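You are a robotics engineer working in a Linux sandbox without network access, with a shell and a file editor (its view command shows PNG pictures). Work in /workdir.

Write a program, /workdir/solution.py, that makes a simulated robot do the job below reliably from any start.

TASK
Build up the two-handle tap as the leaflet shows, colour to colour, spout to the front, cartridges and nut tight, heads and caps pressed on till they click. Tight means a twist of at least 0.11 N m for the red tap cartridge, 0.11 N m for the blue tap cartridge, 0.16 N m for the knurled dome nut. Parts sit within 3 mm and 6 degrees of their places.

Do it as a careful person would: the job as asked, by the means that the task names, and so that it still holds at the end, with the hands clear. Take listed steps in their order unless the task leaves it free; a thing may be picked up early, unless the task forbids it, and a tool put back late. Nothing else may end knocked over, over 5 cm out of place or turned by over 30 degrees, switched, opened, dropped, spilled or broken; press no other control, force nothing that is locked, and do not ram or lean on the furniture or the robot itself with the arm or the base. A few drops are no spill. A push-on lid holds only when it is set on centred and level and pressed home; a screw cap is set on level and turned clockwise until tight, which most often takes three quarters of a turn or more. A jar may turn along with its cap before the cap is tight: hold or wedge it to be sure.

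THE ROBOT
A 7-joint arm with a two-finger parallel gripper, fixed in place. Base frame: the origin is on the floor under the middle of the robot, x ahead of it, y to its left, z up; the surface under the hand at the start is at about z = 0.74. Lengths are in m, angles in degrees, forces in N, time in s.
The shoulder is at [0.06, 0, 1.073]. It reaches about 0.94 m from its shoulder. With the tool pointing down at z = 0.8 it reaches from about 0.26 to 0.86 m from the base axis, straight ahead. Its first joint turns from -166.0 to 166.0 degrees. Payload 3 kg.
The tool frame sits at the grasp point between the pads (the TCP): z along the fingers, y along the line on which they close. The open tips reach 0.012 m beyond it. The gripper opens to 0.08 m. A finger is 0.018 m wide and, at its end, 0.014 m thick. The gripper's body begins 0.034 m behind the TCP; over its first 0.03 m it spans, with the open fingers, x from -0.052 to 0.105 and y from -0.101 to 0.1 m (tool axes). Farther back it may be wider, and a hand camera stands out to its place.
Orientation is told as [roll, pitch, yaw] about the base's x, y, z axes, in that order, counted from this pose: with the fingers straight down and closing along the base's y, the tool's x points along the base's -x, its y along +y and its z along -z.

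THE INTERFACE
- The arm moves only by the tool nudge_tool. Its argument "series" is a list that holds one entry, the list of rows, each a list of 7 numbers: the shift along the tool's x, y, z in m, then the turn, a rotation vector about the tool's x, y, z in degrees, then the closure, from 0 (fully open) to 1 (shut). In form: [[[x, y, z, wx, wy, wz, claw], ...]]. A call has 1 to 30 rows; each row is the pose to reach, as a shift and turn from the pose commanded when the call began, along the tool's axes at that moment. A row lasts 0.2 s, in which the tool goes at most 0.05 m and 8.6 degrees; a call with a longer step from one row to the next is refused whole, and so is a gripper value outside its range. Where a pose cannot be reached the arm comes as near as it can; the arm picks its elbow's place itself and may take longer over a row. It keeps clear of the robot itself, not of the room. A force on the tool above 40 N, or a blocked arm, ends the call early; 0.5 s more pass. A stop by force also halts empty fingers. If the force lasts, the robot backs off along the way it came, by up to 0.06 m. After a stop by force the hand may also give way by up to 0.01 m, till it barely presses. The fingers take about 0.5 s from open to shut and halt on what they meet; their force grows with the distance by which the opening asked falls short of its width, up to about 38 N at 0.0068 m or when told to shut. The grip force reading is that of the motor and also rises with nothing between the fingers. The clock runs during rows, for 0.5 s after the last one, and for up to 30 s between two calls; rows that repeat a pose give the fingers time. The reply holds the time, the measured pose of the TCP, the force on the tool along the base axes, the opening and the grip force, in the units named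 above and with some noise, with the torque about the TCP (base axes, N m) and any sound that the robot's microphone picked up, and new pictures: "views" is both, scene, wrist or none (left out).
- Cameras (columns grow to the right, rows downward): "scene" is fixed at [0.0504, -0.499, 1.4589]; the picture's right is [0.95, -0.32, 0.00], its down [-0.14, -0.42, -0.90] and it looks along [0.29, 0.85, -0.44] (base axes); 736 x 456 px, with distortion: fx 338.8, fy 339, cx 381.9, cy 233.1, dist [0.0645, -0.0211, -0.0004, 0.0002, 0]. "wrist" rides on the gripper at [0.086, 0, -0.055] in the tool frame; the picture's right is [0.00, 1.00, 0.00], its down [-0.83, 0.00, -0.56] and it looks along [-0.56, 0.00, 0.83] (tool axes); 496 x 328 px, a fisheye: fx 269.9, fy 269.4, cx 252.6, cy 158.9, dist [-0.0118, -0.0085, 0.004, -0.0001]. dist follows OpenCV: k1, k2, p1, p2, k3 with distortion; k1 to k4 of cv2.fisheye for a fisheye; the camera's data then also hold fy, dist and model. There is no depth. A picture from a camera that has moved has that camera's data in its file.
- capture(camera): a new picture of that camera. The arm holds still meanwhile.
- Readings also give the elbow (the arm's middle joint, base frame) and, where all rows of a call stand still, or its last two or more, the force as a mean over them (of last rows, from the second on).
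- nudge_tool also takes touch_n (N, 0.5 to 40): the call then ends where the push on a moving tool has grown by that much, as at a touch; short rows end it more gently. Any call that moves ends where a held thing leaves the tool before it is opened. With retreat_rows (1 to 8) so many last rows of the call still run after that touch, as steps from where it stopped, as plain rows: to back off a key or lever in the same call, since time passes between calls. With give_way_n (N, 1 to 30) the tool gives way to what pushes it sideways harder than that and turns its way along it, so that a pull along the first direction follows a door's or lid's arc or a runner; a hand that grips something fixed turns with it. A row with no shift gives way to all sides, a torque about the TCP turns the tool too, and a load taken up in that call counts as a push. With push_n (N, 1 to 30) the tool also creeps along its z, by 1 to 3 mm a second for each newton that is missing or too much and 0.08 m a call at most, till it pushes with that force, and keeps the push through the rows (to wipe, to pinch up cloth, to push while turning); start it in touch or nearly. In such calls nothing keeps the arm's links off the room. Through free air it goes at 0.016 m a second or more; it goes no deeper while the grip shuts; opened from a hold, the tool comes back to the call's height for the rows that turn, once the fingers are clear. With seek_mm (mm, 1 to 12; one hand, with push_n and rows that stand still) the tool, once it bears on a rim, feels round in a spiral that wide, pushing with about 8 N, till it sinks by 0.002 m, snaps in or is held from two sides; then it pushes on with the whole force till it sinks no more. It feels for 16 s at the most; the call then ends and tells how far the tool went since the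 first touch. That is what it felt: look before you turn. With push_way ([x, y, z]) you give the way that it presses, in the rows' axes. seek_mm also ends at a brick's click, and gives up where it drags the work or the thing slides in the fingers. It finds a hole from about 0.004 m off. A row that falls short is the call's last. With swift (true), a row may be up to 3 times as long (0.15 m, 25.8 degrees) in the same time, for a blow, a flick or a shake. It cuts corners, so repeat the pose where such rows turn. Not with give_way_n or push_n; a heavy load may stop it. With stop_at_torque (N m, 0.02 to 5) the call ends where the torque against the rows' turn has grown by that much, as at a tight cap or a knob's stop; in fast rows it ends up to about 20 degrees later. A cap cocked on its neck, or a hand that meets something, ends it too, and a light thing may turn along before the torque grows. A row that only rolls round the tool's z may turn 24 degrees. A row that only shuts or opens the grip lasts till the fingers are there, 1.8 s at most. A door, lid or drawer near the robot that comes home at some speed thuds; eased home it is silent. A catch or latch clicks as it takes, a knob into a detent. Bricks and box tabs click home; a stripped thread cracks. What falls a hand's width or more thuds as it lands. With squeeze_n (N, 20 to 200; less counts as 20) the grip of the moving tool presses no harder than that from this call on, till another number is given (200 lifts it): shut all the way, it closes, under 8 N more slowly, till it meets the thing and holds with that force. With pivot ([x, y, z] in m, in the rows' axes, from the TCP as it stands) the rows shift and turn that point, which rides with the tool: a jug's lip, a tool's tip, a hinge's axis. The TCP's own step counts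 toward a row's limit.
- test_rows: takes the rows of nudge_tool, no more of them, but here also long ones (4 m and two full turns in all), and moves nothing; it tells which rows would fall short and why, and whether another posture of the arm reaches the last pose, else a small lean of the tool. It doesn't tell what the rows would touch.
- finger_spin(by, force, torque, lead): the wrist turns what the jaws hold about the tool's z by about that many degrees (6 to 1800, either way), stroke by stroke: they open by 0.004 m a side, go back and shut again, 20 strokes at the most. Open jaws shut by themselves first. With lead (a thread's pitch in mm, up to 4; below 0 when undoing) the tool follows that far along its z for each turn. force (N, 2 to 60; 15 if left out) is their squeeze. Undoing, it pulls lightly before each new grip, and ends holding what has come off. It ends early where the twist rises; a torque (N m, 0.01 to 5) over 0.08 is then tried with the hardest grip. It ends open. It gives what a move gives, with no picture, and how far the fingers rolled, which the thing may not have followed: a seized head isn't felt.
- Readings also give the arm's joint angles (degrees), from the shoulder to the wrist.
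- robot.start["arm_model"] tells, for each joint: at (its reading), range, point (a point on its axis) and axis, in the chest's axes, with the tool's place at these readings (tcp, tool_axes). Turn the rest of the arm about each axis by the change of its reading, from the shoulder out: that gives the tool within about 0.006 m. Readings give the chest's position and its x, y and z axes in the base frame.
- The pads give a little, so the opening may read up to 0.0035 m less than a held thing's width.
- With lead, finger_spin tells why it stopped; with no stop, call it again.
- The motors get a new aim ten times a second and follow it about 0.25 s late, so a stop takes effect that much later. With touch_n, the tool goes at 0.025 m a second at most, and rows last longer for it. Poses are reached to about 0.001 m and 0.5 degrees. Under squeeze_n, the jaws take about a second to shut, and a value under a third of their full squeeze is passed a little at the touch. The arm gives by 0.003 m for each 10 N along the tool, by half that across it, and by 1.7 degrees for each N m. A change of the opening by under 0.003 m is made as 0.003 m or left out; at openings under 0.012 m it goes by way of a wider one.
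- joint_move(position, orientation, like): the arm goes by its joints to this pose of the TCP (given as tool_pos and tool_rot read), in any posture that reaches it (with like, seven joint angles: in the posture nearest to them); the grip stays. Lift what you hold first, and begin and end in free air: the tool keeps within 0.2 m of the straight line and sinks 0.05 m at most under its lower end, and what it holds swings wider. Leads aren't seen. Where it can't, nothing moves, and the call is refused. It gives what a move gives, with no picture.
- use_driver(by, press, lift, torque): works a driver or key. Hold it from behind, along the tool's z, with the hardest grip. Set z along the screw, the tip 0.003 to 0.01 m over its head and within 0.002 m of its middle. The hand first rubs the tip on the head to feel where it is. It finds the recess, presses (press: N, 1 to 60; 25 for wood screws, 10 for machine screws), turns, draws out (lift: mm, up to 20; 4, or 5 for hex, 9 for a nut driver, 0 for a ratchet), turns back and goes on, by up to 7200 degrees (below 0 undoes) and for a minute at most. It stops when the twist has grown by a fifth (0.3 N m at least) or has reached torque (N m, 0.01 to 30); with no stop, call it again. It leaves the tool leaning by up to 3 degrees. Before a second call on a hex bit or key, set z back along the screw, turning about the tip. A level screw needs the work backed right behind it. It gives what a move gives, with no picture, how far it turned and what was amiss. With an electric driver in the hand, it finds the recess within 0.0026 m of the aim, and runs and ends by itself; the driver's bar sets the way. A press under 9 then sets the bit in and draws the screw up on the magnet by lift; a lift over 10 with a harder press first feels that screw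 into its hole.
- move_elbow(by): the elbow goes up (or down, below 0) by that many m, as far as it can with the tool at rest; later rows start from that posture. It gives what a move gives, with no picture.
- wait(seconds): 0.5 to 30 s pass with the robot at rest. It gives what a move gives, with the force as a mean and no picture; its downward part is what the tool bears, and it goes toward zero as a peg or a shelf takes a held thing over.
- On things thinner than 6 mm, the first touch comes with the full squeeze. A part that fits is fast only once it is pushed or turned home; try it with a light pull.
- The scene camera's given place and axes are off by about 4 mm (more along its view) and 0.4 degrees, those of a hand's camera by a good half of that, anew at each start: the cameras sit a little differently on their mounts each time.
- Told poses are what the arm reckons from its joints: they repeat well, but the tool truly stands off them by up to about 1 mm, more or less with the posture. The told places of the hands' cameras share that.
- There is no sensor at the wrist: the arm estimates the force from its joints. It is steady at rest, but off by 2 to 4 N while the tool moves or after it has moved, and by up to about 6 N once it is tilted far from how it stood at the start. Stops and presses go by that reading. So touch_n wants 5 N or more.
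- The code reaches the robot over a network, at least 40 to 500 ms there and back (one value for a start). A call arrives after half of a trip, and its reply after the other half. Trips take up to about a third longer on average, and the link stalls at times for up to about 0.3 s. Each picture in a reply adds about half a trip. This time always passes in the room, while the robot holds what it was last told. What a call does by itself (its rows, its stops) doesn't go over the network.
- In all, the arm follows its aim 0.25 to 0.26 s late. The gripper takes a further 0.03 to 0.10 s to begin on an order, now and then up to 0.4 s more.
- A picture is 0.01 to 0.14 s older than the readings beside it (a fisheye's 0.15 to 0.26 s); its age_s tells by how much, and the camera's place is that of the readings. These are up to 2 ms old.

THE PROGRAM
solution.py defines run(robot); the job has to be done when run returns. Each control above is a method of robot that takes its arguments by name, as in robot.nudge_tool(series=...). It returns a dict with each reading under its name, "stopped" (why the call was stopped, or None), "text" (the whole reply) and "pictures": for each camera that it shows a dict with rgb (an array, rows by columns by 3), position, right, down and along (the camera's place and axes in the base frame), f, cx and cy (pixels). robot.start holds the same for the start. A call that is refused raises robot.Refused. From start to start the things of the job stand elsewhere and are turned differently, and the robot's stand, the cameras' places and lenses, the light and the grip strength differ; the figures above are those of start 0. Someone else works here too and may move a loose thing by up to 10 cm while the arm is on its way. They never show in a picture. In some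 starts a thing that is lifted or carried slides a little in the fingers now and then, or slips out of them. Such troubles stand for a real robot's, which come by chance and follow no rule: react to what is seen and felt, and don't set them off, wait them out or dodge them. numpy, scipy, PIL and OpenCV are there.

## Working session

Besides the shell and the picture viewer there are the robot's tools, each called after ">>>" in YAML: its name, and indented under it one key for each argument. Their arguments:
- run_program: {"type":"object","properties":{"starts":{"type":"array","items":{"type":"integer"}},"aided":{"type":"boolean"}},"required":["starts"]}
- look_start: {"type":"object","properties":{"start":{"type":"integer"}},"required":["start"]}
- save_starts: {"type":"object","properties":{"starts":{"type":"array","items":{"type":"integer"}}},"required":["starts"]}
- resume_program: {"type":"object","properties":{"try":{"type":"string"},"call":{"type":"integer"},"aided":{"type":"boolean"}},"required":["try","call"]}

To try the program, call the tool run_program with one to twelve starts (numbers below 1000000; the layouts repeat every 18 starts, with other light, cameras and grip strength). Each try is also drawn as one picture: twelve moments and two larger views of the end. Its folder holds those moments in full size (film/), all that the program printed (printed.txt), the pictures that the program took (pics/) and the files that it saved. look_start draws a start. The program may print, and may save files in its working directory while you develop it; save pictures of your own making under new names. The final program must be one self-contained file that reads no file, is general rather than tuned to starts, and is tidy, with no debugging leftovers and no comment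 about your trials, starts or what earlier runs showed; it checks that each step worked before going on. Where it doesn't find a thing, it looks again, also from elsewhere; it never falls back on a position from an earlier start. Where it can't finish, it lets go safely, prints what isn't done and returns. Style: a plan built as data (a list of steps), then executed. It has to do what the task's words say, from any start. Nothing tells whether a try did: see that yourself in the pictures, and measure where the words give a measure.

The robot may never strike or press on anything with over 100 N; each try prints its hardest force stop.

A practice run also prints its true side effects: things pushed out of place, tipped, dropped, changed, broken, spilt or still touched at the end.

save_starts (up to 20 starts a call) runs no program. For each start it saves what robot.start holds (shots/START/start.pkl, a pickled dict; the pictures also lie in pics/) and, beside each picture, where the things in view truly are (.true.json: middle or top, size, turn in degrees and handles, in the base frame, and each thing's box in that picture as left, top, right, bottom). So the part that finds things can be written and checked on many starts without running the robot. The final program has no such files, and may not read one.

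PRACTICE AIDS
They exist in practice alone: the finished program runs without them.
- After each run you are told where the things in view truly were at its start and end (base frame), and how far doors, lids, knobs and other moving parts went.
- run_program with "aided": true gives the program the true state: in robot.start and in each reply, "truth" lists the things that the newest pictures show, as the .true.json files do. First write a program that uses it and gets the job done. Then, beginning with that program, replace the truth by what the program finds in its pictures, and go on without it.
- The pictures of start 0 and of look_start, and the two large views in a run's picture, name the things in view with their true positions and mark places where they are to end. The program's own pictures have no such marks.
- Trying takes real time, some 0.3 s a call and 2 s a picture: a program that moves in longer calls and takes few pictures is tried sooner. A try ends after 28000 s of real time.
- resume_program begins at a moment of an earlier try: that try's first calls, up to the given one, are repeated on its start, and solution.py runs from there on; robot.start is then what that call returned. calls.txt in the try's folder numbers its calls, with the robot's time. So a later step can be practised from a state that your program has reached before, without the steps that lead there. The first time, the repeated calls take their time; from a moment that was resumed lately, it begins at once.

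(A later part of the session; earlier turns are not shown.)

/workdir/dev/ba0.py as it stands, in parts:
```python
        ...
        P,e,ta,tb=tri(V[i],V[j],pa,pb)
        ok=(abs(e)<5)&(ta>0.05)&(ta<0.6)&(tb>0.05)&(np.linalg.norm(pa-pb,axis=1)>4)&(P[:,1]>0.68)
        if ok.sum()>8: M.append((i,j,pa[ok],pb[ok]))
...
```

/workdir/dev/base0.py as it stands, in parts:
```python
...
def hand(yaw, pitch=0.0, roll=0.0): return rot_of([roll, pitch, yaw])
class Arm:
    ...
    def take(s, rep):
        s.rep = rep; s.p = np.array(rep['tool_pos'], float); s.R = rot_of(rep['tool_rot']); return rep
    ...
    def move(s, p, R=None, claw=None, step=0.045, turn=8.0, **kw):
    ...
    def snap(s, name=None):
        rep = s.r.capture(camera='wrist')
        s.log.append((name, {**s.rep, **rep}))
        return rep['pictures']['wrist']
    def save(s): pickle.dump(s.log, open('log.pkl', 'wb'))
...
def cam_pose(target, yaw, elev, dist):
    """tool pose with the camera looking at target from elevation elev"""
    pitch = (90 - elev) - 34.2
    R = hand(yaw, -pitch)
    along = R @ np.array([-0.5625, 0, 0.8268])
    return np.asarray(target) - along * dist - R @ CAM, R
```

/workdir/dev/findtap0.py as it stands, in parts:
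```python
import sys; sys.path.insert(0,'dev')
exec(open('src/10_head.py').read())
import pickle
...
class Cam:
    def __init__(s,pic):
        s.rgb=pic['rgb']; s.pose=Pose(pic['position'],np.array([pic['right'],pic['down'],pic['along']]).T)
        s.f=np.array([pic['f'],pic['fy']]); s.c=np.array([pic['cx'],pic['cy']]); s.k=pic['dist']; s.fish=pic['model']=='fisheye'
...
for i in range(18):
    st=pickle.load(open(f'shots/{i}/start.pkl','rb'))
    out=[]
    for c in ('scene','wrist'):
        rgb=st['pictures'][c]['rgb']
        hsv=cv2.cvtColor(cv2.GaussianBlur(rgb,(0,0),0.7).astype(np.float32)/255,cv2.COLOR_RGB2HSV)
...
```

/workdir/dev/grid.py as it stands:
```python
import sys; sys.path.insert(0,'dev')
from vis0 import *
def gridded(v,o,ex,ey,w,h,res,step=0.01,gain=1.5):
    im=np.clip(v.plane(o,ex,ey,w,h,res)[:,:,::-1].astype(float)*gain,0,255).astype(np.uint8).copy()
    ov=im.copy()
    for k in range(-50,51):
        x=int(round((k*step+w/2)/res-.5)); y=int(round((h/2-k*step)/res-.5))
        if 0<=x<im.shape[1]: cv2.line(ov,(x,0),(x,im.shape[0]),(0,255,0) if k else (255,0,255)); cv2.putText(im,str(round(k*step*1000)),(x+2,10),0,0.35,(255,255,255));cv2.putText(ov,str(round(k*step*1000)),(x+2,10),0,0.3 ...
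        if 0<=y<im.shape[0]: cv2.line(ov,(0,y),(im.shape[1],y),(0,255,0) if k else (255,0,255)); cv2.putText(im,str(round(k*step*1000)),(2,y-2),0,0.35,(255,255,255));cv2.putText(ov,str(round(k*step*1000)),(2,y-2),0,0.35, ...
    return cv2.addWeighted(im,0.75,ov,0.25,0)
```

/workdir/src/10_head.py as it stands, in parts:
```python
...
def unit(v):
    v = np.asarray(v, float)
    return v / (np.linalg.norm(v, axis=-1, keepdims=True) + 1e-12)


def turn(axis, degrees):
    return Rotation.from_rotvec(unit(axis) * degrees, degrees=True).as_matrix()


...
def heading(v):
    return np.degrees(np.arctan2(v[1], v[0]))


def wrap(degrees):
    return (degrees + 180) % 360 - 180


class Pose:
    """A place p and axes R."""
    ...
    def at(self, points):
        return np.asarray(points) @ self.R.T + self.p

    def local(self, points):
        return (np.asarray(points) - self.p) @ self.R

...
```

View /workdir/dev/m.png

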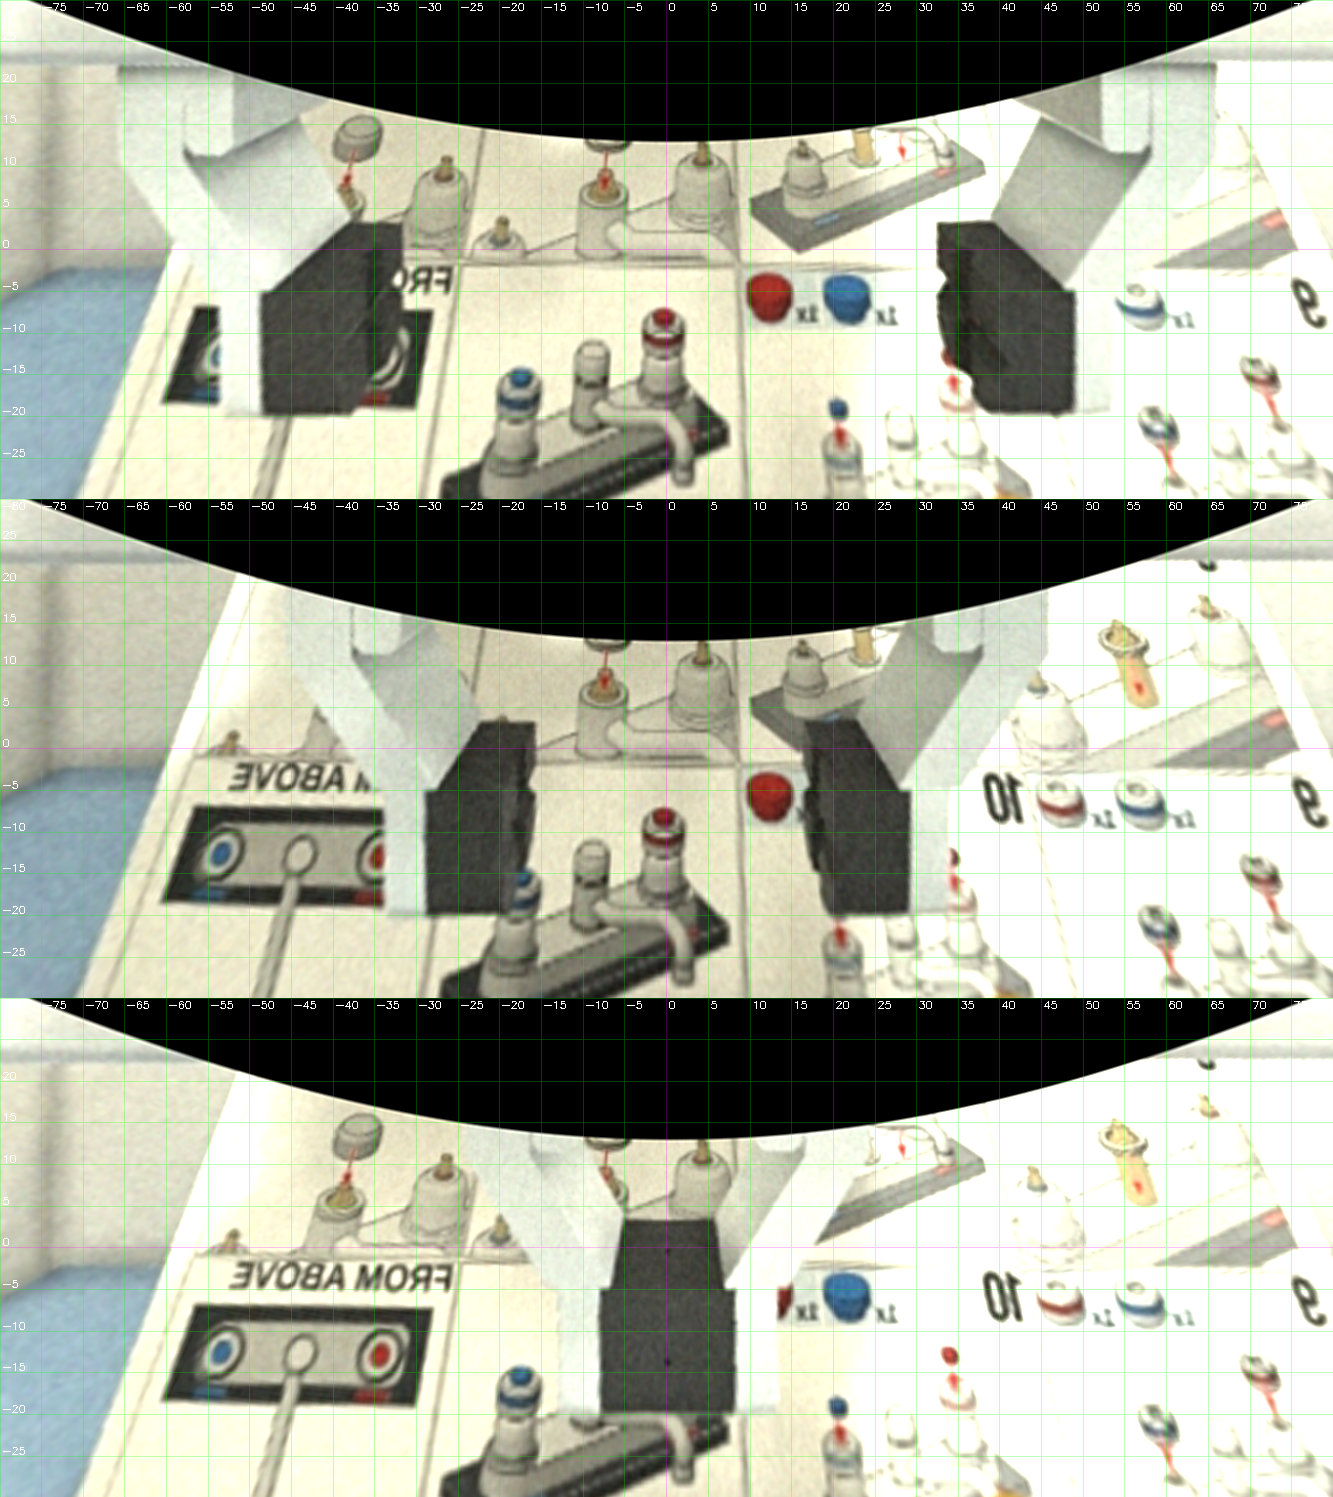

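```bash
cd /workdir; cat > src/20_view.py <<'EOF'

# ---------------------------------------------------------------- pictures

def ramp(x, zero, one):
    return np.clip((x - zero) / (one - zero), 0, 1)


def sample(image, px):
    """Bilinear samples of an image at an array of pixel places; zero outside it."""
    flat = np.asarray(px, np.float32).reshape(-1, 2)
    rows = np.full((-(-len(flat) // 1024) * 1024, 2), -9, np.float32)
    rows[:len(flat)] = flat
    out = cv2.remap(image, rows.reshape(-1, 1024, 2), None, cv2.INTER_LINEAR)
    return out.reshape(len(rows), -1)[:len(flat)].reshape(px.shape[:-1] + image.shape[2:])


def finger_hulls(width):
    """Corner points of the convex pieces of both fingers, in the tool frame."""
    levels = [(0.0115, 0.0, 0.0145), (-0.0055, 0.0, 0.0145), (-0.0055, 0.007, 0.015),
              (-0.021, 0.015, 0.027), (-0.04, 0.012, 0.027)]
    return [np.array([[x, side * (width / 2 + y), z] for z, *ys in pair for y in ys
                      for x in (-0.0095, 0.0095)])
            for side in (-1, 1) for pair in (levels[0:2], levels[2:4], levels[3:5])]


class View:
    """A picture with its camera. mount is the camera's true pose in its told frame."""

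    def __init__(self, picture, tool=None, width=0.08, mount=None):
        self.rgb, self.tool, self.width = picture["rgb"], tool, width
        u, _, vt = np.linalg.svd(np.array([picture[k] for k in ("right", "down", "along")]).T)
        self.told = Pose(picture["position"], u @ vt)
        self.pose = self.told @ mount if mount else self.told
        self.focal = np.array([picture["f"], picture.get("fy", picture["f"])])
        self.centre = np.array([picture["cx"], picture["cy"]])
        self.fisheye = picture.get("model") == "fisheye"
        k = list(picture.get("dist", [0] * 5))
        self.lens = k[:4] if self.fisheye else [k[0], k[1], k[4], 0]
        self.cache = {}

    def stretch(self, t):
        k, t2 = self.lens, t * t
        return 1 + t2 * (k[0] + t2 * (k[1] + t2 * (k[2] + t2 * k[3])))

    def project(self, points, pose=None):
        q = (pose or self.pose).local(points)
        r = np.hypot(q[..., 0], q[..., 1]) + 1e-12
        t = np.arctan2(r, q[..., 2])
        t = np.minimum(t, 1.7) if self.fisheye else np.tan(np.minimum(t, 1.02))
        return q[..., :2] * (t * self.stretch(t) / r)[..., None] * self.focal + self.centre

    def ray(self, px):
        m = (np.asarray(px, float) - self.centre) / self.focal
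        t = bent = np.linalg.norm(m, axis=-1, keepdims=True) + 1e-12
        for _ in range(6):
            t = bent / self.stretch(t)
        t = t if self.fisheye else np.arctan(t)
        return np.concatenate([m / bent * np.sin(t), np.cos(t)], -1) @ self.pose.R.T

    def on_level(self, px, z):
        d = self.ray(px)
        return self.pose.p + d * (z - self.pose.p[2]) / np.minimum(d[..., 2:], -1e-6)

    def layer(self, name):
        """A map over the picture: 'free' (not the hand), 'tone' (for edges) or a colour."""
        if name not in self.cache:
            make = {"free": self.free_map, "tone": self.tone_map}.get(name, self.colour_maps)
            self.cache.update(make())
        return self.cache[name]

    def read(self, name, points):
        return sample(self.layer(name), self.project(points))

    def free_map(self):
        free = np.ones(self.rgb.shape[:2], np.uint8)
        if self.tool is not None:
            body = np.array([[x, y, -0.033] for y in np.linspace(-0.1, 0.1, 21) for x in (-0.02, 0.02)])
            pieces = finger_hulls(self.width) + [body[i:i + 4] for i in range(0, 40, 2)]
            for piece in pieces:
                px = self.project(self.tool.at(piece)).round().astype(np.int32)
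                cv2.fillConvexPoly(free, cv2.convexHull(px), 0)
            free[self.rgb.max(2) == 0] = 0
        free = cv2.erode(free, np.ones((5, 5), np.uint8), borderValue=0)
        return {"free": free.astype(np.float32)}

    def tone_map(self):
        r, g, b = np.log(cv2.GaussianBlur(self.rgb.astype(np.float32), (0, 0), 0.6) + 25).transpose(2, 0, 1)
        return {"tone": np.dstack([0.3 * r + 0.5 * g + 0.2 * b, 1.3 * (r - b), 1.0 * (2 * g - r - b)])}

    def colour_maps(self):
        smooth = cv2.GaussianBlur(self.rgb.astype(np.float32) / 255, (0, 0), 0.7)
        hue, sat, val = cv2.cvtColor(smooth, cv2.COLOR_RGB2HSV).transpose(2, 0, 1)

        def near(angle, zero, one):
            return ramp(abs(wrap(hue - angle)), zero, one) * ramp(val, 0.06, 0.12)

        lit = np.percentile(val, 70)
        maps = {"brass": near(42, 16, 10) * ramp(sat, 0.55, 0.7),
                "red": near(0, 24, 15) * ramp(sat, 0.35, 0.55),
                "blue": near(208, 22, 14) * ramp(sat, 0.42, 0.56),
                "wood": near(33, 16, 10) * ramp(sat, 0.3, 0.4) * ramp(sat, 0.75, 0.65),
                "dark": ramp(val / lit, 0.6, 0.42) * ramp(sat, 0.5, 0.35)}
        return {name: m.astype(np.float32) for name, m in maps.items()}

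    def blobs(self, name, least=3):
        """Pixel centres of the patches of one colour."""
        mask = self.layer(name) * self.layer("free") > 0.5
        _, _, stats, centres = cv2.connectedComponentsWithStats(mask.astype(np.uint8))
        return centres[1:][stats[1:, cv2.CC_STAT_AREA] >= least]

    def edge_profiles(self, points, tangents, reach):
        """Edge strength across the projected model edges, in half-pixel steps.

        Returns the pixel places, their normals, the strengths and which points can be seen.
        """
        px = self.project(points)
        along = unit(self.project(points + 1e-4 * tangents) - px)
        normal = along[:, ::-1] * [1, -1]
        steps = np.arange(-reach - 1, reach + 1.01, 0.5)
        line = px[:, None] + steps[:, None] * normal[:, None]
        tone = sum(sample(self.layer("tone"), line + k * along[:, None]) for k in (-1, 0, 1)) / 3
        free = sample(self.layer("free"), line)
        strength = np.linalg.norm(tone[:, 4:] - tone[:, :-4], axis=-1)
        strength *= (free[:, 4:] > 0.99) & (free[:, :-4] > 0.99)
        middle = len(steps) // 2
        return px, normal, strength, free[:, middle - 3:middle + 4].min(1) > 0.99

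EOF
cat > dev/findtap1.py <<'EOF'
TABLE=0.74
def tap_guesses(views):
    u = np.array([-0.09, 0.09])
    ring = [(a + 0.012 * np.cos(t), 0.012 * np.sin(t), z) for a in u for t in np.arange(4) * np.pi / 2 for z in (0.045, 0.053)]
    spots = [("brass", 1.0, ring[:8]), ("brass", 1.0, ring[8:]),
             ("brass", 1.5, [(a, b, z) for a,b in ((0.004,0.004),(-0.004,-0.004)) for z in (0.05, 0.065, 0.08, 0.095)]),
             ("red", 1.0, [(-0.09 + a, -0.0415, 0.016) for a in (-0.012, 0, 0.012)]),
             ("blue", 0.7, [(0.09 + a, -0.0415, 0.016) for a in (-0.012, 0, 0.012)]),
             ("dark", 1.0, [(a, -0.043, 0.016) for a in (-0.13, -0.05, -0.02, 0.02, 0.05, 0.13)] + [(a, b, 0.016) for a in (-0.133, 0.133) for b in (-0.02, 0.02)])]
    def score(xya):
        c, s = np.cos(xya[:, 2:]), np.sin(xya[:, 2:])
        total = np.zeros((len(views), len(xya)))
        for name, weight, points in spots:
            a, b, z = np.array(points).T
            world = np.stack([xya[:, :1] + c * a - s * b, xya[:, 1:2] + s * a + c * b, TABLE + z + 0 * c], -1)
            for i, view in enumerate(views):
                total[i] += weight * sample(cv2.GaussianBlur(cv2.dilate(view.layer(name), np.ones((3, 3))), (0, 0), 1), view.project(world)).mean(1)
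        return total.max(0) + 0.5 * (total.sum(0) - total.max(0))
    seeds = np.concatenate([v.on_level(v.blobs("brass"), TABLE + 0.05).reshape(-1, 3) for v in views])
    seeds = seeds[np.hypot(seeds[:, 0], seeds[:, 1]) < 1.1]
    yaws = np.radians(np.arange(0, 360, 4))
    tries = np.array([(x - a * np.cos(t), y - a * np.sin(t), t) for x, y, _ in seeds for a in u for t in yaws])
    tries = tries[np.argsort(-score(tries))[:20]]
    moves = np.array(list(itertools.product((-1, 0, 1), repeat=3))) * [0.001, 0.001, 0.01]
    for size in (8, 4, 4, 2, 2, 1):
        near = tries[:, None] + size * moves
        tries = near[np.arange(len(near)), score(near.reshape(-1, 3)).reshape(len(near), -1).argmax(1)]
    sc = score(tries)
    found = []
    for k in np.argsort(-sc):
        pose = Pose([*tries[k, :2], TABLE], turn(Z, np.degrees(tries[k, 2])))
        if all(np.linalg.norm(pose.at(0.1 * X) - other.at(0.1 * X)) > 0.04 for _, other in found):
            found.append((sc[k], pose))
    return found
EOF
python3 - <<'EOF'
import pickle,time,json
for f in ('src/10_head.py','src/20_view.py','dev/findtap1.py'): exec(open(f).read())
for i in range(18):
    st=pickle.load(open(f'shots/{i}/start.pkl','rb')); t=time.time()
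    g=tap_guesses([View(p) for p in st['pictures'].values()])
    print(i,round(time.time()-t,2),[(round(s,2),p.p[:2].round(3).tolist(),round(heading(p.R[:,0]),1)) for s,p in g[:2]])
    T={}
    for c in ('scene','wrist'):
        for t in json.load(open(f'shots/{i}/pics/000_{c}.true.json'))['things']: T[(t['name'],tuple(t['centre']))]=t
    print('    robot',g[0][1].local([0,0,0])[:2].round(2),' '.join(f"{k[0].split()[-1][:4]}{(g[0][1].local(k[1])[:2]*100).round().astype(int).tolist()}" for k in sorted(T)).replace(', ',','))
EOF
```

```text
0 0.11 [(np.float64(8.21), [0.62, 0.192], np.float64(-45.1)), (np.float64(5.42), [0.618, 0.189], np.float64(134.9))]
    robot [-0.3  -0.57] ring[-32,-21] ring[-24,-23] cap[-3,-13] cart[-27,2] head[-12,-18] ring[6,-14] ring[12,-18] nut[19,-6] cap[-9,-9] cart[-21,2] head[5,-22] rest[26,-6] spou[38,-4] shro[-31,-10] shro[-20,-9]
1 0.1 [(np.float64(8.38), [0.398, 0.624], np.float64(0.0)), (np.float64(6.28), [0.398, 0.623], np.float64(-180.0))]
    robot [-0.4  -0.62] ring[-35,11] ring[-17,-13] cap[9,-8] cart[-27,0] head[-9,-19] ring[-2,-8] ring[19,-19] nut[20,-11] cap[-10,-8] cart[-21,-1] head[6,-21] spou[29,-7] shro[-31,-8] shro[-18,-23] tube[-47,-3] tube[-41,-3]
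2 0.1 [(np.float64(8.74), [0.304, 0.628], np.float64(0.0)), (np.float64(6.26), [0.304, 0.627], np.float64(-179.4))]
    robot [-0.3  -0.63] ring[-28,-22] ring[-24,-4] cap[-1,-14] cart[-32,4] head[-17,-22] ring[-6,-13] ring[11,-18] nut[17,-11] cap[-15,-10] cart[-16,1] head[-3,-20] spou[29,-2] leaf[1,16] bloc[-29,4] shro[-32,-7] shro[-24,-14]
3 0.1 [(np.float64(8.81), [0.553, 0.475], np.float64(-45.1)), (np.float64(6.2), [0.553, 0.475], np.float64(134.9))]
    robot [-0.05 -0.73] ring[-33,-16] ring[-17,-8] cap[-7,-17] cart[-29,0] head[-14,-20] ring[6,-9] ring[15,-12] nut[20,-1] cap[-8,-12] cart[-23,0] head[-4,-23] spou[28,4] shro[-28,-24] shro[-22,-16]
4 0.1 [(np.float64(8.03), [0.398, 0.525], np.float64(-0.6)), (np.float64(5.99), [0.397, 0.523], np.float64(179.4))]
    robot [-0.39 -0.53] ring[-31,-11] ring[7,-14] cap[-4,-8] cart[-31,0] head[-10,-20] ring[-17,-18] ring[17,-23] nut[17,-11] cap[-17,-8] cart[-25,-1] head[-1,-17] spou[25,-10] bloc[-28,-1] shro[-29,-21] shro[-29,15] tube[-40,-4]
5 0.1 [(np.float64(8.74), [0.585, 0.229], np.float64(-44.6)), (np.float64(6.3), [0.582, 0.225], np.float64(134.8))]
    robot [-0.26 -0.57] ring[-18,-19] ring[-4,-7] cap[-12,-15] cart[-27,2] head[-6,-20] ring[8,-18] ring[15,-19] nut[13,-9] cap[-16,-9] cart[-15,2] head[1,-22] spou[27,-14] shro[-29,-19] shro[-29,-8]
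6 0.1 [(np.float64(7.61), [0.343, 0.575], np.float64(0.0)), (np.float64(5.84), [0.343, 0.572], np.float64(180.0))]
    robot [-0.34 -0.58] ring[-26,13] ring[-19,-11] cap[-12,-9] cart[-28,-1] head[-15,-19] ring[14,-11] ring[26,-21] nut[8,-12] cap[-9,-16] cart[-16,1] head[-1,-20] spou[25,-5] shro[-32,-19] shro[-24,-19] tube[-47,-3] tube[-40,-3]
7 0.09 [(np.float64(8.01), [0.398, 0.623], np.float64(-0.6)), (np.float64(5.79), [0.398, 0.621], np.float64(179.4))]
    robot [-0.39 -0.63] ring[-28,-14] ring[-19,-20] cap[-4,-12] cart[-28,0] head[-10,-20] ring[6,-21] ring[17,2] nut[5,-12] cap[-9,-9] cart[-22,1] head[-2,-19] spou[30,-6] shro[-21,-8] shro[-15,-10] tube[-41,-3] cove[-40,-13]
8 0.09 [(np.float64(8.47), [0.348, 0.628], np.float64(0.6)), (np.float64(6.16), [0.348, 0.625], np.float64(-180.0))]
    robot [-0.35 -0.62] ring[-32,-9] ring[-27,11] cap[0,-13] cart[-30,1] head[-12,-22] ring[-21,-16] ring[-1,-8] cove[-40,-20] nut[7,-15] cap[-8,-9] cart[-24,1] head[-5,-18] spou[28,-12] bloc[-27,1] shro[-33,-18] shro[-18,-8]
9 0.1 [(np.float64(7.2), [0.4, 0.575], np.float64(-0.0)), (np.float64(5.35), [0.4, 0.574], np.float64(180.0))]
    robot [-0.4  -0.58] ring[-33,-7] ring[-29,9] cap[-5,-12] cart[-25,-1] head[-12,-18] ring[1,-14] ring[12,-17] nut[8,-11] cap[-10,-11] cart[-19,0] head[-4,-21] spou[27,-7] shro[-30,-18] shro[-21,-10]
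10 0.11 [(np.float64(8.21), [0.345, 0.627], np.float64(1.1)), (np.float64(6.04), [0.344, 0.625], np.float64(-179.4))]
    robot [-0.36 -0.62] ring[-25,-17] ring[-22,-7] cap[-5,-10] cart[-30,3] head[-11,-18] ring[-17,-16] ring[17,-12] nut[6,-11] cap[-16,-8] cart[-17,1] head[-3,-20] spou[29,3] shro[-32,-5] shro[-30,17] tube[-40,-3] tube[-40,4]
11 0.1 [(np.float64(7.91), [0.354, 0.731], np.float64(0.6)), (np.float64(5.68), [0.355, 0.728], np.float64(179.4))]
    robot [-0.36 -0.73] ring[-33,-20] ring[-31,-7] cap[-3,-9] cart[-27,1] head[-11,-21] ring[-25,-20] ring[4,-13] nut[12,-16] cap[-10,-15] cart[-21,1] head[-2,-20] rest[23,-15] spou[25,-17] shro[-29,11] shro[-16,-12]
12 0.1 [(np.float64(8.14), [0.584, 0.231], np.float64(-45.2)), (np.float64(5.74), [0.584, 0.23], np.float64(134.9))]
    robot [-0.25 -0.58] ring[-31,-21] ring[-32,0] cap[-4,-9] cart[-22,-6] head[-11,-22] ring[9,-17] ring[15,-18] nut[4,-9] cap[-10,-8] cart[-21,1] head[-3,-20] spou[28,-8] shro[-23,-19] shro[-31,11]
13 0.1 [(np.float64(7.8), [0.347, 0.575], np.float64(0.0)), (np.float64(5.56), [0.345, 0.574], np.float64(180.0))]
    robot [-0.35 -0.58] ring[-29,-9] ring[-20,-8] cap[1,-10] cart[-27,1] head[-12,-17] ring[7,-14] ring[15,-22] nut[15,-10] cap[-8,-9] cart[-17,0] head[-1,-17] spou[23,-10] shro[-25,15] shro[-22,-18] tube[-40,-3] cove[-40,-13]
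14 0.11 [(np.float64(8.14), [0.658, 0.302], np.float64(-46.8)), (np.float64(5.75), [0.657, 0.3], np.float64(134.9))]
    robot [-0.23 -0.69] ring[-23,-9] ring[-31,11] cap[0,-9] cart[-31,0] head[-9,-18] ring[15,-11] ring[31,5] cove[-40,-22] nut[9,-13] cap[-9,-11] cart[-18,0] head[1,-20] spou[17,-11] shro[-32,-22] shro[-18,-16] tube[-41,-5]
15 0.1 [(np.float64(8.46), [0.727, 0.3], np.float64(-45.1)), (np.float64(6.07), [0.727, 0.299], np.float64(134.9))]
    robot [-0.3  -0.73] ring[-21,-14] ring[-27,13] cap[-8,-13] cart[-27,1] head[0,-22] cove[-48,-21] ring[-23,-22] ring[14,-11] coll[-59,-21] nut[7,-19] cap[-11,-17] cart[-18,-1] head[6,-12] spou[27,-14] shro[-32,-19] shro[-34,10]
16 0.1 [(np.float64(8.47), [0.529, -0.253], np.float64(-89.7)), (np.float64(5.91), [0.526, -0.254], np.float64(90.3))]
    robot [-0.26 -0.53] ring[-19,-20] ring[-30,14] cap[-8,-8] cart[-25,-1] head[-7,-22] ring[12,-23] ring[36,-9] nut[13,-15] cap[-8,-15] cart[-20,-3] head[0,-23] spou[25,-5] shro[-30,-15] shro[3,-15]
17 0.09 [(np.float64(3.72), [0.36, 0.696], np.float64(-3.4)), (np.float64(2.24), [0.36, 0.698], np.float64(179.4))]
    robot [-0.32 -0.72] ring[-32,8] ring[-22,-22] cap[-8,-12] cart[-28,-2] head[-12,-24] ring[10,-12] ring[12,-20] nut[1,-13] cap[-11,-18] cart[-17,-3] head[-2,-22] spou[24,-7] shro[-32,-20] shro[-21,-14]
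```

```bash
cd /workdir; cat src/10_head.py src/20_view.py dev/findtap1.py dev/base0.py > solution.py; cat >> solution.py <<'EOF'
def run(robot):
    a = Arm(robot)
    tap = tap_guesses([View(p) for p in robot.start['pictures'].values()])[0][1]
    ty = heading(tap.R[:,1])
    T = {}
    for t in robot.start['truth']: T.setdefault(t['name'], []).append(np.array(t['centre']))
    a.log.append(('tap_pose',(tap.p,tap.R)))
    def shot(name,p,R):
        a.move(p,R); a.take(robot.wait(seconds=0.6)); a.snap(name)
    def look(name, tgt, yaw, el, d):
        p,R = cam_pose(tgt, ty+yaw, el, d)
        a.move([a.p[0],a.p[1],max(a.p[2],0.88)])
        a.move([p[0],p[1],max(p[2],0.88)],R)
        shot(name,p,R)
    a.move(tap.at([0,-0.15,0.3]), hand(ty))
    c=tap.at([0,0,0.05])
    for yaw,pitch,d in ((0,0,.2),(-45,0,.2),(-70,0,.22),(45,0,.2),(0,0,.3),(0,15,.2),(0,-25,.2),(-30,-20,.22),(30,-20,.22)):
        shot('tap',*cam_pose(c,ty+yaw,55.8+pitch,d))
    look('tap',tap.at([0,0,0.07]),0,10,0.14)
    st = robot.start['tool_pos']
    if abs(st[0]-0.2518)<0.002:
        for n,i in (('red tap cartridge',0),('valve shroud',0),('red tap head',0),('red index cap',0),('knurled dome nut',0),('glide ring',0),('base ring',1)):
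            look(n,T[n][i],0,24,0.13)
            look(n,T[n][i],-30,50,0.125)
            look(n,T[n][i],-30,80,0.135)
    else:
        s=T['swivel spout'][0]
        for yaw,el,d in ((-90,30,0.24),(-90,55,0.2),(-50,55,0.2),(-130,55,0.2),(-70,40,0.17),(-110,40,0.17)):
            look('spout',s,yaw,el,d)
        s=T['red tap cartridge'][0]
        for yaw,el,d in ((0,75,0.17),(-40,55,0.17),(20,55,0.17),(-80,60,0.17)):
            look('cart',s,yaw,el,d)
    a.save()
EOF
```

```text
(no output)
```

>>> run_program:
  starts: [8,0,6]
  aided: true

```text
start 8: the program ran to its end; ended at 155 s after 138 calls; force stops 0; side effects: none; picture: runs/007_start8/film.png
truly, at the start (base frame, m): base ring middle [0.079, 0.733, 0.744], turned -56.0 degrees; valve shroud middle [0.164, 0.55, 0.756], turned 46.0 degrees; base ring middle [0.027, 0.535, 0.744], turned -117.0 degrees; valve shroud middle [0.021, 0.446, 0.756], turned -106.0 degrees; glide ring middle [0.137, 0.466, 0.742], turned -24.0 degrees; glide ring middle [0.343, 0.552, 0.742], turned -6.0 degrees; swivel spout middle [0.632, 0.515, 0.767], turned 1.0 degrees; red tap cartridge middle [0.104, 0.64, 0.77], turned 0.0 degrees; red tap head middle [0.304, 0.445, 0.754], turned 0.0 degrees; red index cap middle [0.265, 0.534, 0.747], turned -33.0 degrees; blue tap cartridge middle [0.044, 0.64, 0.77], turned 0.0 degrees; blue tap head middle [0.232, 0.405, 0.754], turned -1.0 degrees; blue index cap middle [0.35, 0.502, 0.747], turned -5.0 degrees; knurled dome nut middle [0.419, 0.48, 0.752], turned -16.0 degrees; valve block middle [0.074, 0.64, 0.748], turned 0.0 degrees; green teat cover middle [-0.05, 0.42, 0.762], turned 0.0 degrees
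truly, at the end (base frame, m): base ring middle [0.079, 0.733, 0.744], turned -56.0 degrees; valve shroud middle [0.164, 0.55, 0.756], turned 46.0 degrees; base ring middle [0.11, 0.565, 0.744], turned -115.0 degrees; valve shroud middle [0.021, 0.446, 0.756], turned -106.0 degrees; glide ring middle [0.137, 0.466, 0.742], turned -24.0 degrees; glide ring middle [0.343, 0.552, 0.742], turned -6.0 degrees; swivel spout middle [0.632, 0.515, 0.767], turned 1.0 degrees; red tap cartridge middle [0.104, 0.64, 0.77], turned 0.0 degrees; red tap head middle [0.304, 0.445, 0.754], turned 0.0 degrees; red index cap middle [0.265, 0.534, 0.747], turned -33.0 degrees; blue tap cartridge middle [0.044, 0.64, 0.77], turned 0.0 degrees; blue tap head middle [0.232, 0.405, 0.754], turned -1.0 degrees; blue index cap middle [0.35, 0.502, 0.747], turned -5.0 degrees; knurled dome nut middle [0.419, 0.48, 0.752], turned -16.0 degrees; valve block middle [0.074, 0.64, 0.748], turned 0.0 degrees; vent tube middle [-0.057, 0.592, 0.784], turned 0.0 degrees

start 0: the program ran to its end; ended at 96 s after 83 calls; force stops 0; side effects: none; picture: runs/007_start0/film.png
truly, at the start (base frame, m): base ring middle [0.293, 0.201, 0.744], turned -57.0 degrees; valve shroud middle [0.327, 0.34, 0.756], turned -67.0 degrees; base ring middle [0.243, 0.266, 0.744], turned 96.0 degrees; valve shroud middle [0.418, 0.266, 0.756], turned -172.0 degrees; glide ring middle [0.578, -0.02, 0.742], turned -141.0 degrees; glide ring middle [0.563, 0.048, 0.742], turned -69.0 degrees; swivel spout middle [0.861, -0.102, 0.755], turned 70.0 degrees; red tap cartridge middle [0.481, 0.353, 0.77], turned -45.0 degrees; red tap head middle [0.502, 0.0, 0.754], turned -24.0 degrees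; red index cap middle [0.489, 0.189, 0.747], turned -21.0 degrees; blue tap cartridge middle [0.438, 0.396, 0.77], turned -45.0 degrees; blue tap head middle [0.407, 0.152, 0.754], turned -53.0 degrees; blue index cap middle [0.502, 0.122, 0.747], turned -17.0 degrees; knurled dome nut middle [0.707, 0.014, 0.752], turned -36.0 degrees; spout rest middle [0.767, -0.035, 0.763], turned -42.0 degrees
truly, at the end (base frame, m): base ring middle [0.293, 0.201, 0.744], turned -57.0 degrees; valve shroud middle [0.327, 0.34, 0.756], turned -67.0 degrees; base ring middle [0.243, 0.266, 0.744], turned 96.0 degrees; valve shroud middle [0.418, 0.266, 0.756], turned -172.0 degrees; glide ring middle [0.578, -0.02, 0.742], turned -141.0 degrees; glide ring middle [0.563, 0.048, 0.742], turned -69.0 degrees; swivel spout middle [0.861, -0.102, 0.755], turned 70.0 degrees; red tap cartridge middle [0.481, 0.353, 0.77], turned -45.0 degrees; red tap head middle [0.502, 0.0, 0.754], turned -24.0 degrees; red index cap middle [0.489, 0.189, 0.747], turned -21.0 degrees; blue tap cartridge middle [0.438, 0.396, 0.77], turned -45.0 degrees; blue tap head middle [0.407, 0.152, 0.754], turned -53.0 degrees; blue index cap middle [0.502, 0.122, 0.747], turned -17.0 degrees; knurled dome nut middle [0.707, 0.014, 0.752], turned -36.0 degrees; valve block middle [0.46, 0.375, 0.748], turned -45.0 degrees; vent tube middle [0.354, 0.506, 0.784], turned -45.0 degrees

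start 6: the program ran to its end; ended at 94 s after 83 calls; force stops 0; side effects: none; picture: runs/007_start6/film.png
truly, at the start (base frame, m): base ring middle [0.156, 0.469, 0.744], turned 160.0 degrees; valve shroud middle [0.099, 0.387, 0.756], turned 111.0 degrees; base ring middle [0.083, 0.703, 0.744], turned 19.0 degrees; valve shroud middle [0.025, 0.386, 0.756], turned -62.0 degrees; glide ring middle [0.608, 0.362, 0.742], turned 96.0 degrees; glide ring middle [0.487, 0.465, 0.742], turned -142.0 degrees; swivel spout middle [0.596, 0.521, 0.794], turned -8.0 degrees; red tap cartridge middle [0.182, 0.589, 0.75], turned -120.0 degrees; red tap head middle [0.338, 0.371, 0.754], turned 163.0 degrees; red index cap middle [0.256, 0.418, 0.747], turned -29.0 degrees; blue tap cartridge middle [0.064, 0.568, 0.77], turned -9.0 degrees; blue tap head middle [0.195, 0.383, 0.754], turned -20.0 degrees; blue index cap middle [0.224, 0.483, 0.747], turned 5.0 degrees; knurled dome nut middle [0.419, 0.458, 0.752], turned -151.0 degrees; vent tube middle [-0.057, 0.542, 0.784], turned 0.0 degrees; vent tube middle [-0.123, 0.542, 0.784], turned 0.0 degrees
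truly, at the end (base frame, m): base ring middle [0.156, 0.469, 0.744], turned 160.0 degrees; valve shroud middle [0.099, 0.387, 0.756], turned 111.0 degrees; base ring middle [0.083, 0.703, 0.744], turned 19.0 degrees; valve shroud middle [0.025, 0.386, 0.756], turned -62.0 degrees; glide ring middle [0.608, 0.362, 0.742], turned 96.0 degrees; glide ring middle [0.487, 0.465, 0.742], turned -142.0 degrees; swivel spout middle [0.596, 0.521, 0.794], turned -8.0 degrees; red tap cartridge middle [0.182, 0.589, 0.75], turned -120.0 degrees; red tap head middle [0.338, 0.371, 0.754], turned 163.0 degrees; red index cap middle [0.256, 0.418, 0.747], turned -29.0 degrees; blue tap cartridge middle [0.064, 0.568, 0.77], turned -9.0 degrees; blue tap head middle [0.195, 0.383, 0.754], turned -20.0 degrees; blue index cap middle [0.224, 0.483, 0.747], turned 5.0 degrees; knurled dome nut middle [0.419, 0.458, 0.752], turned -151.0 degrees; valve block middle [0.094, 0.563, 0.748], turned -9.0 degrees; vent tube middle [-0.057, 0.608, 0.784], turned 0.0 degrees
```

```bash
cd /workdir; ls runs src dev; for s in 8 0 6; do python3 - <<EOF
import pickle
L=pickle.load(open('runs/007_start$s/log.pkl','rb'))
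pickle.dump([l for l in L if l[0]=='tap'],open('/tmp/t.pkl','wb'))
EOF
sed 's/&(P\[:,1\]>0.68)//' dev/ba0.py > /tmp/ba1.py; python3 /tmp/ba1.py /tmp/t.pkl; cp dev/corr.npy dev/corr$s.npy; done
```

```text
dev:
ba0.py
base0.py
corr.npy
corr8.npy
findtap0.py
findtap1.py
grid.py
m.png
m2.png
mont.py
scene_a.png
scene_b.png
scene_c.png
tap8.pkl
vis0.py
wrist_a.png
wrist_b.png

runs:
002_start8
003_start8
004_start8
005_start8
006_start8
007_start0
007_start6
007_start8

src:
10_head.py
20_view.py
45 4936
0.27363450163077174
[1.25625788 0.12954713 5.97201756] [-0.04970339 -0.3120463   0.20890353] 0.19122766939011324
[0.07969281 0.06472905 0.1490484  0.20827872 0.28861706 0.22230598]
45 5484
0.8016048397216319
[ 2.66179598  1.49069248 -3.77721301] [-0.0268439   0.29467111 -0.17865271] 0.19264422861282754
[0.0789296  0.06464762 0.16566936 0.19431844 0.27964675 0.23244778]
45 4322
0.246502175021621
[-0.77363767 -0.47497597 -3.20835099] [-0.03979879  0.13475734  0.01684825] 0.2240026662188404
[0.10247566 0.07255925 0.19089165 0.23242194 0.34551327 0.26248466]
```

```bash
cd /workdir; python3 - <<'EOF'
import sys; sys.path.insert(0,'dev')
from grid import *
corr=np.load('dev/corr8.npy')
L=pickle.load(open('runs/007_start8/log.pkl','rb'))
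rows=[];ims=[]
names=['red tap cartridge','valve shroud','red tap head','red index cap','knurled dome nut','glide ring','base ring']
for n in names:
    rs=[r for m,r in L if m==n]
    c=[np.array(t['centre']) for t in rs[0]['truth'] if t['name']==n]
    v=View(rs[0]['pictures']['wrist'],corr)
    c=min(c,key=lambda c:np.linalg.norm(v.project(c)-v.pp))
    d=c-v.c; d[2]=0; d/=np.linalg.norm(d); ex=np.cross(d,[0,0,1])
    ims.append(gridded(v,[c[0],c[1],0.77],ex,[0,0,1],0.06,0.074,0.00013,0.005,1.7))
ims.append(ims[0]*0)
cv2.imwrite('dev/m.png',np.vstack([np.hstack(ims[:4]),np.hstack(ims[4:])]))
EOF
```

```text
(no output)
```

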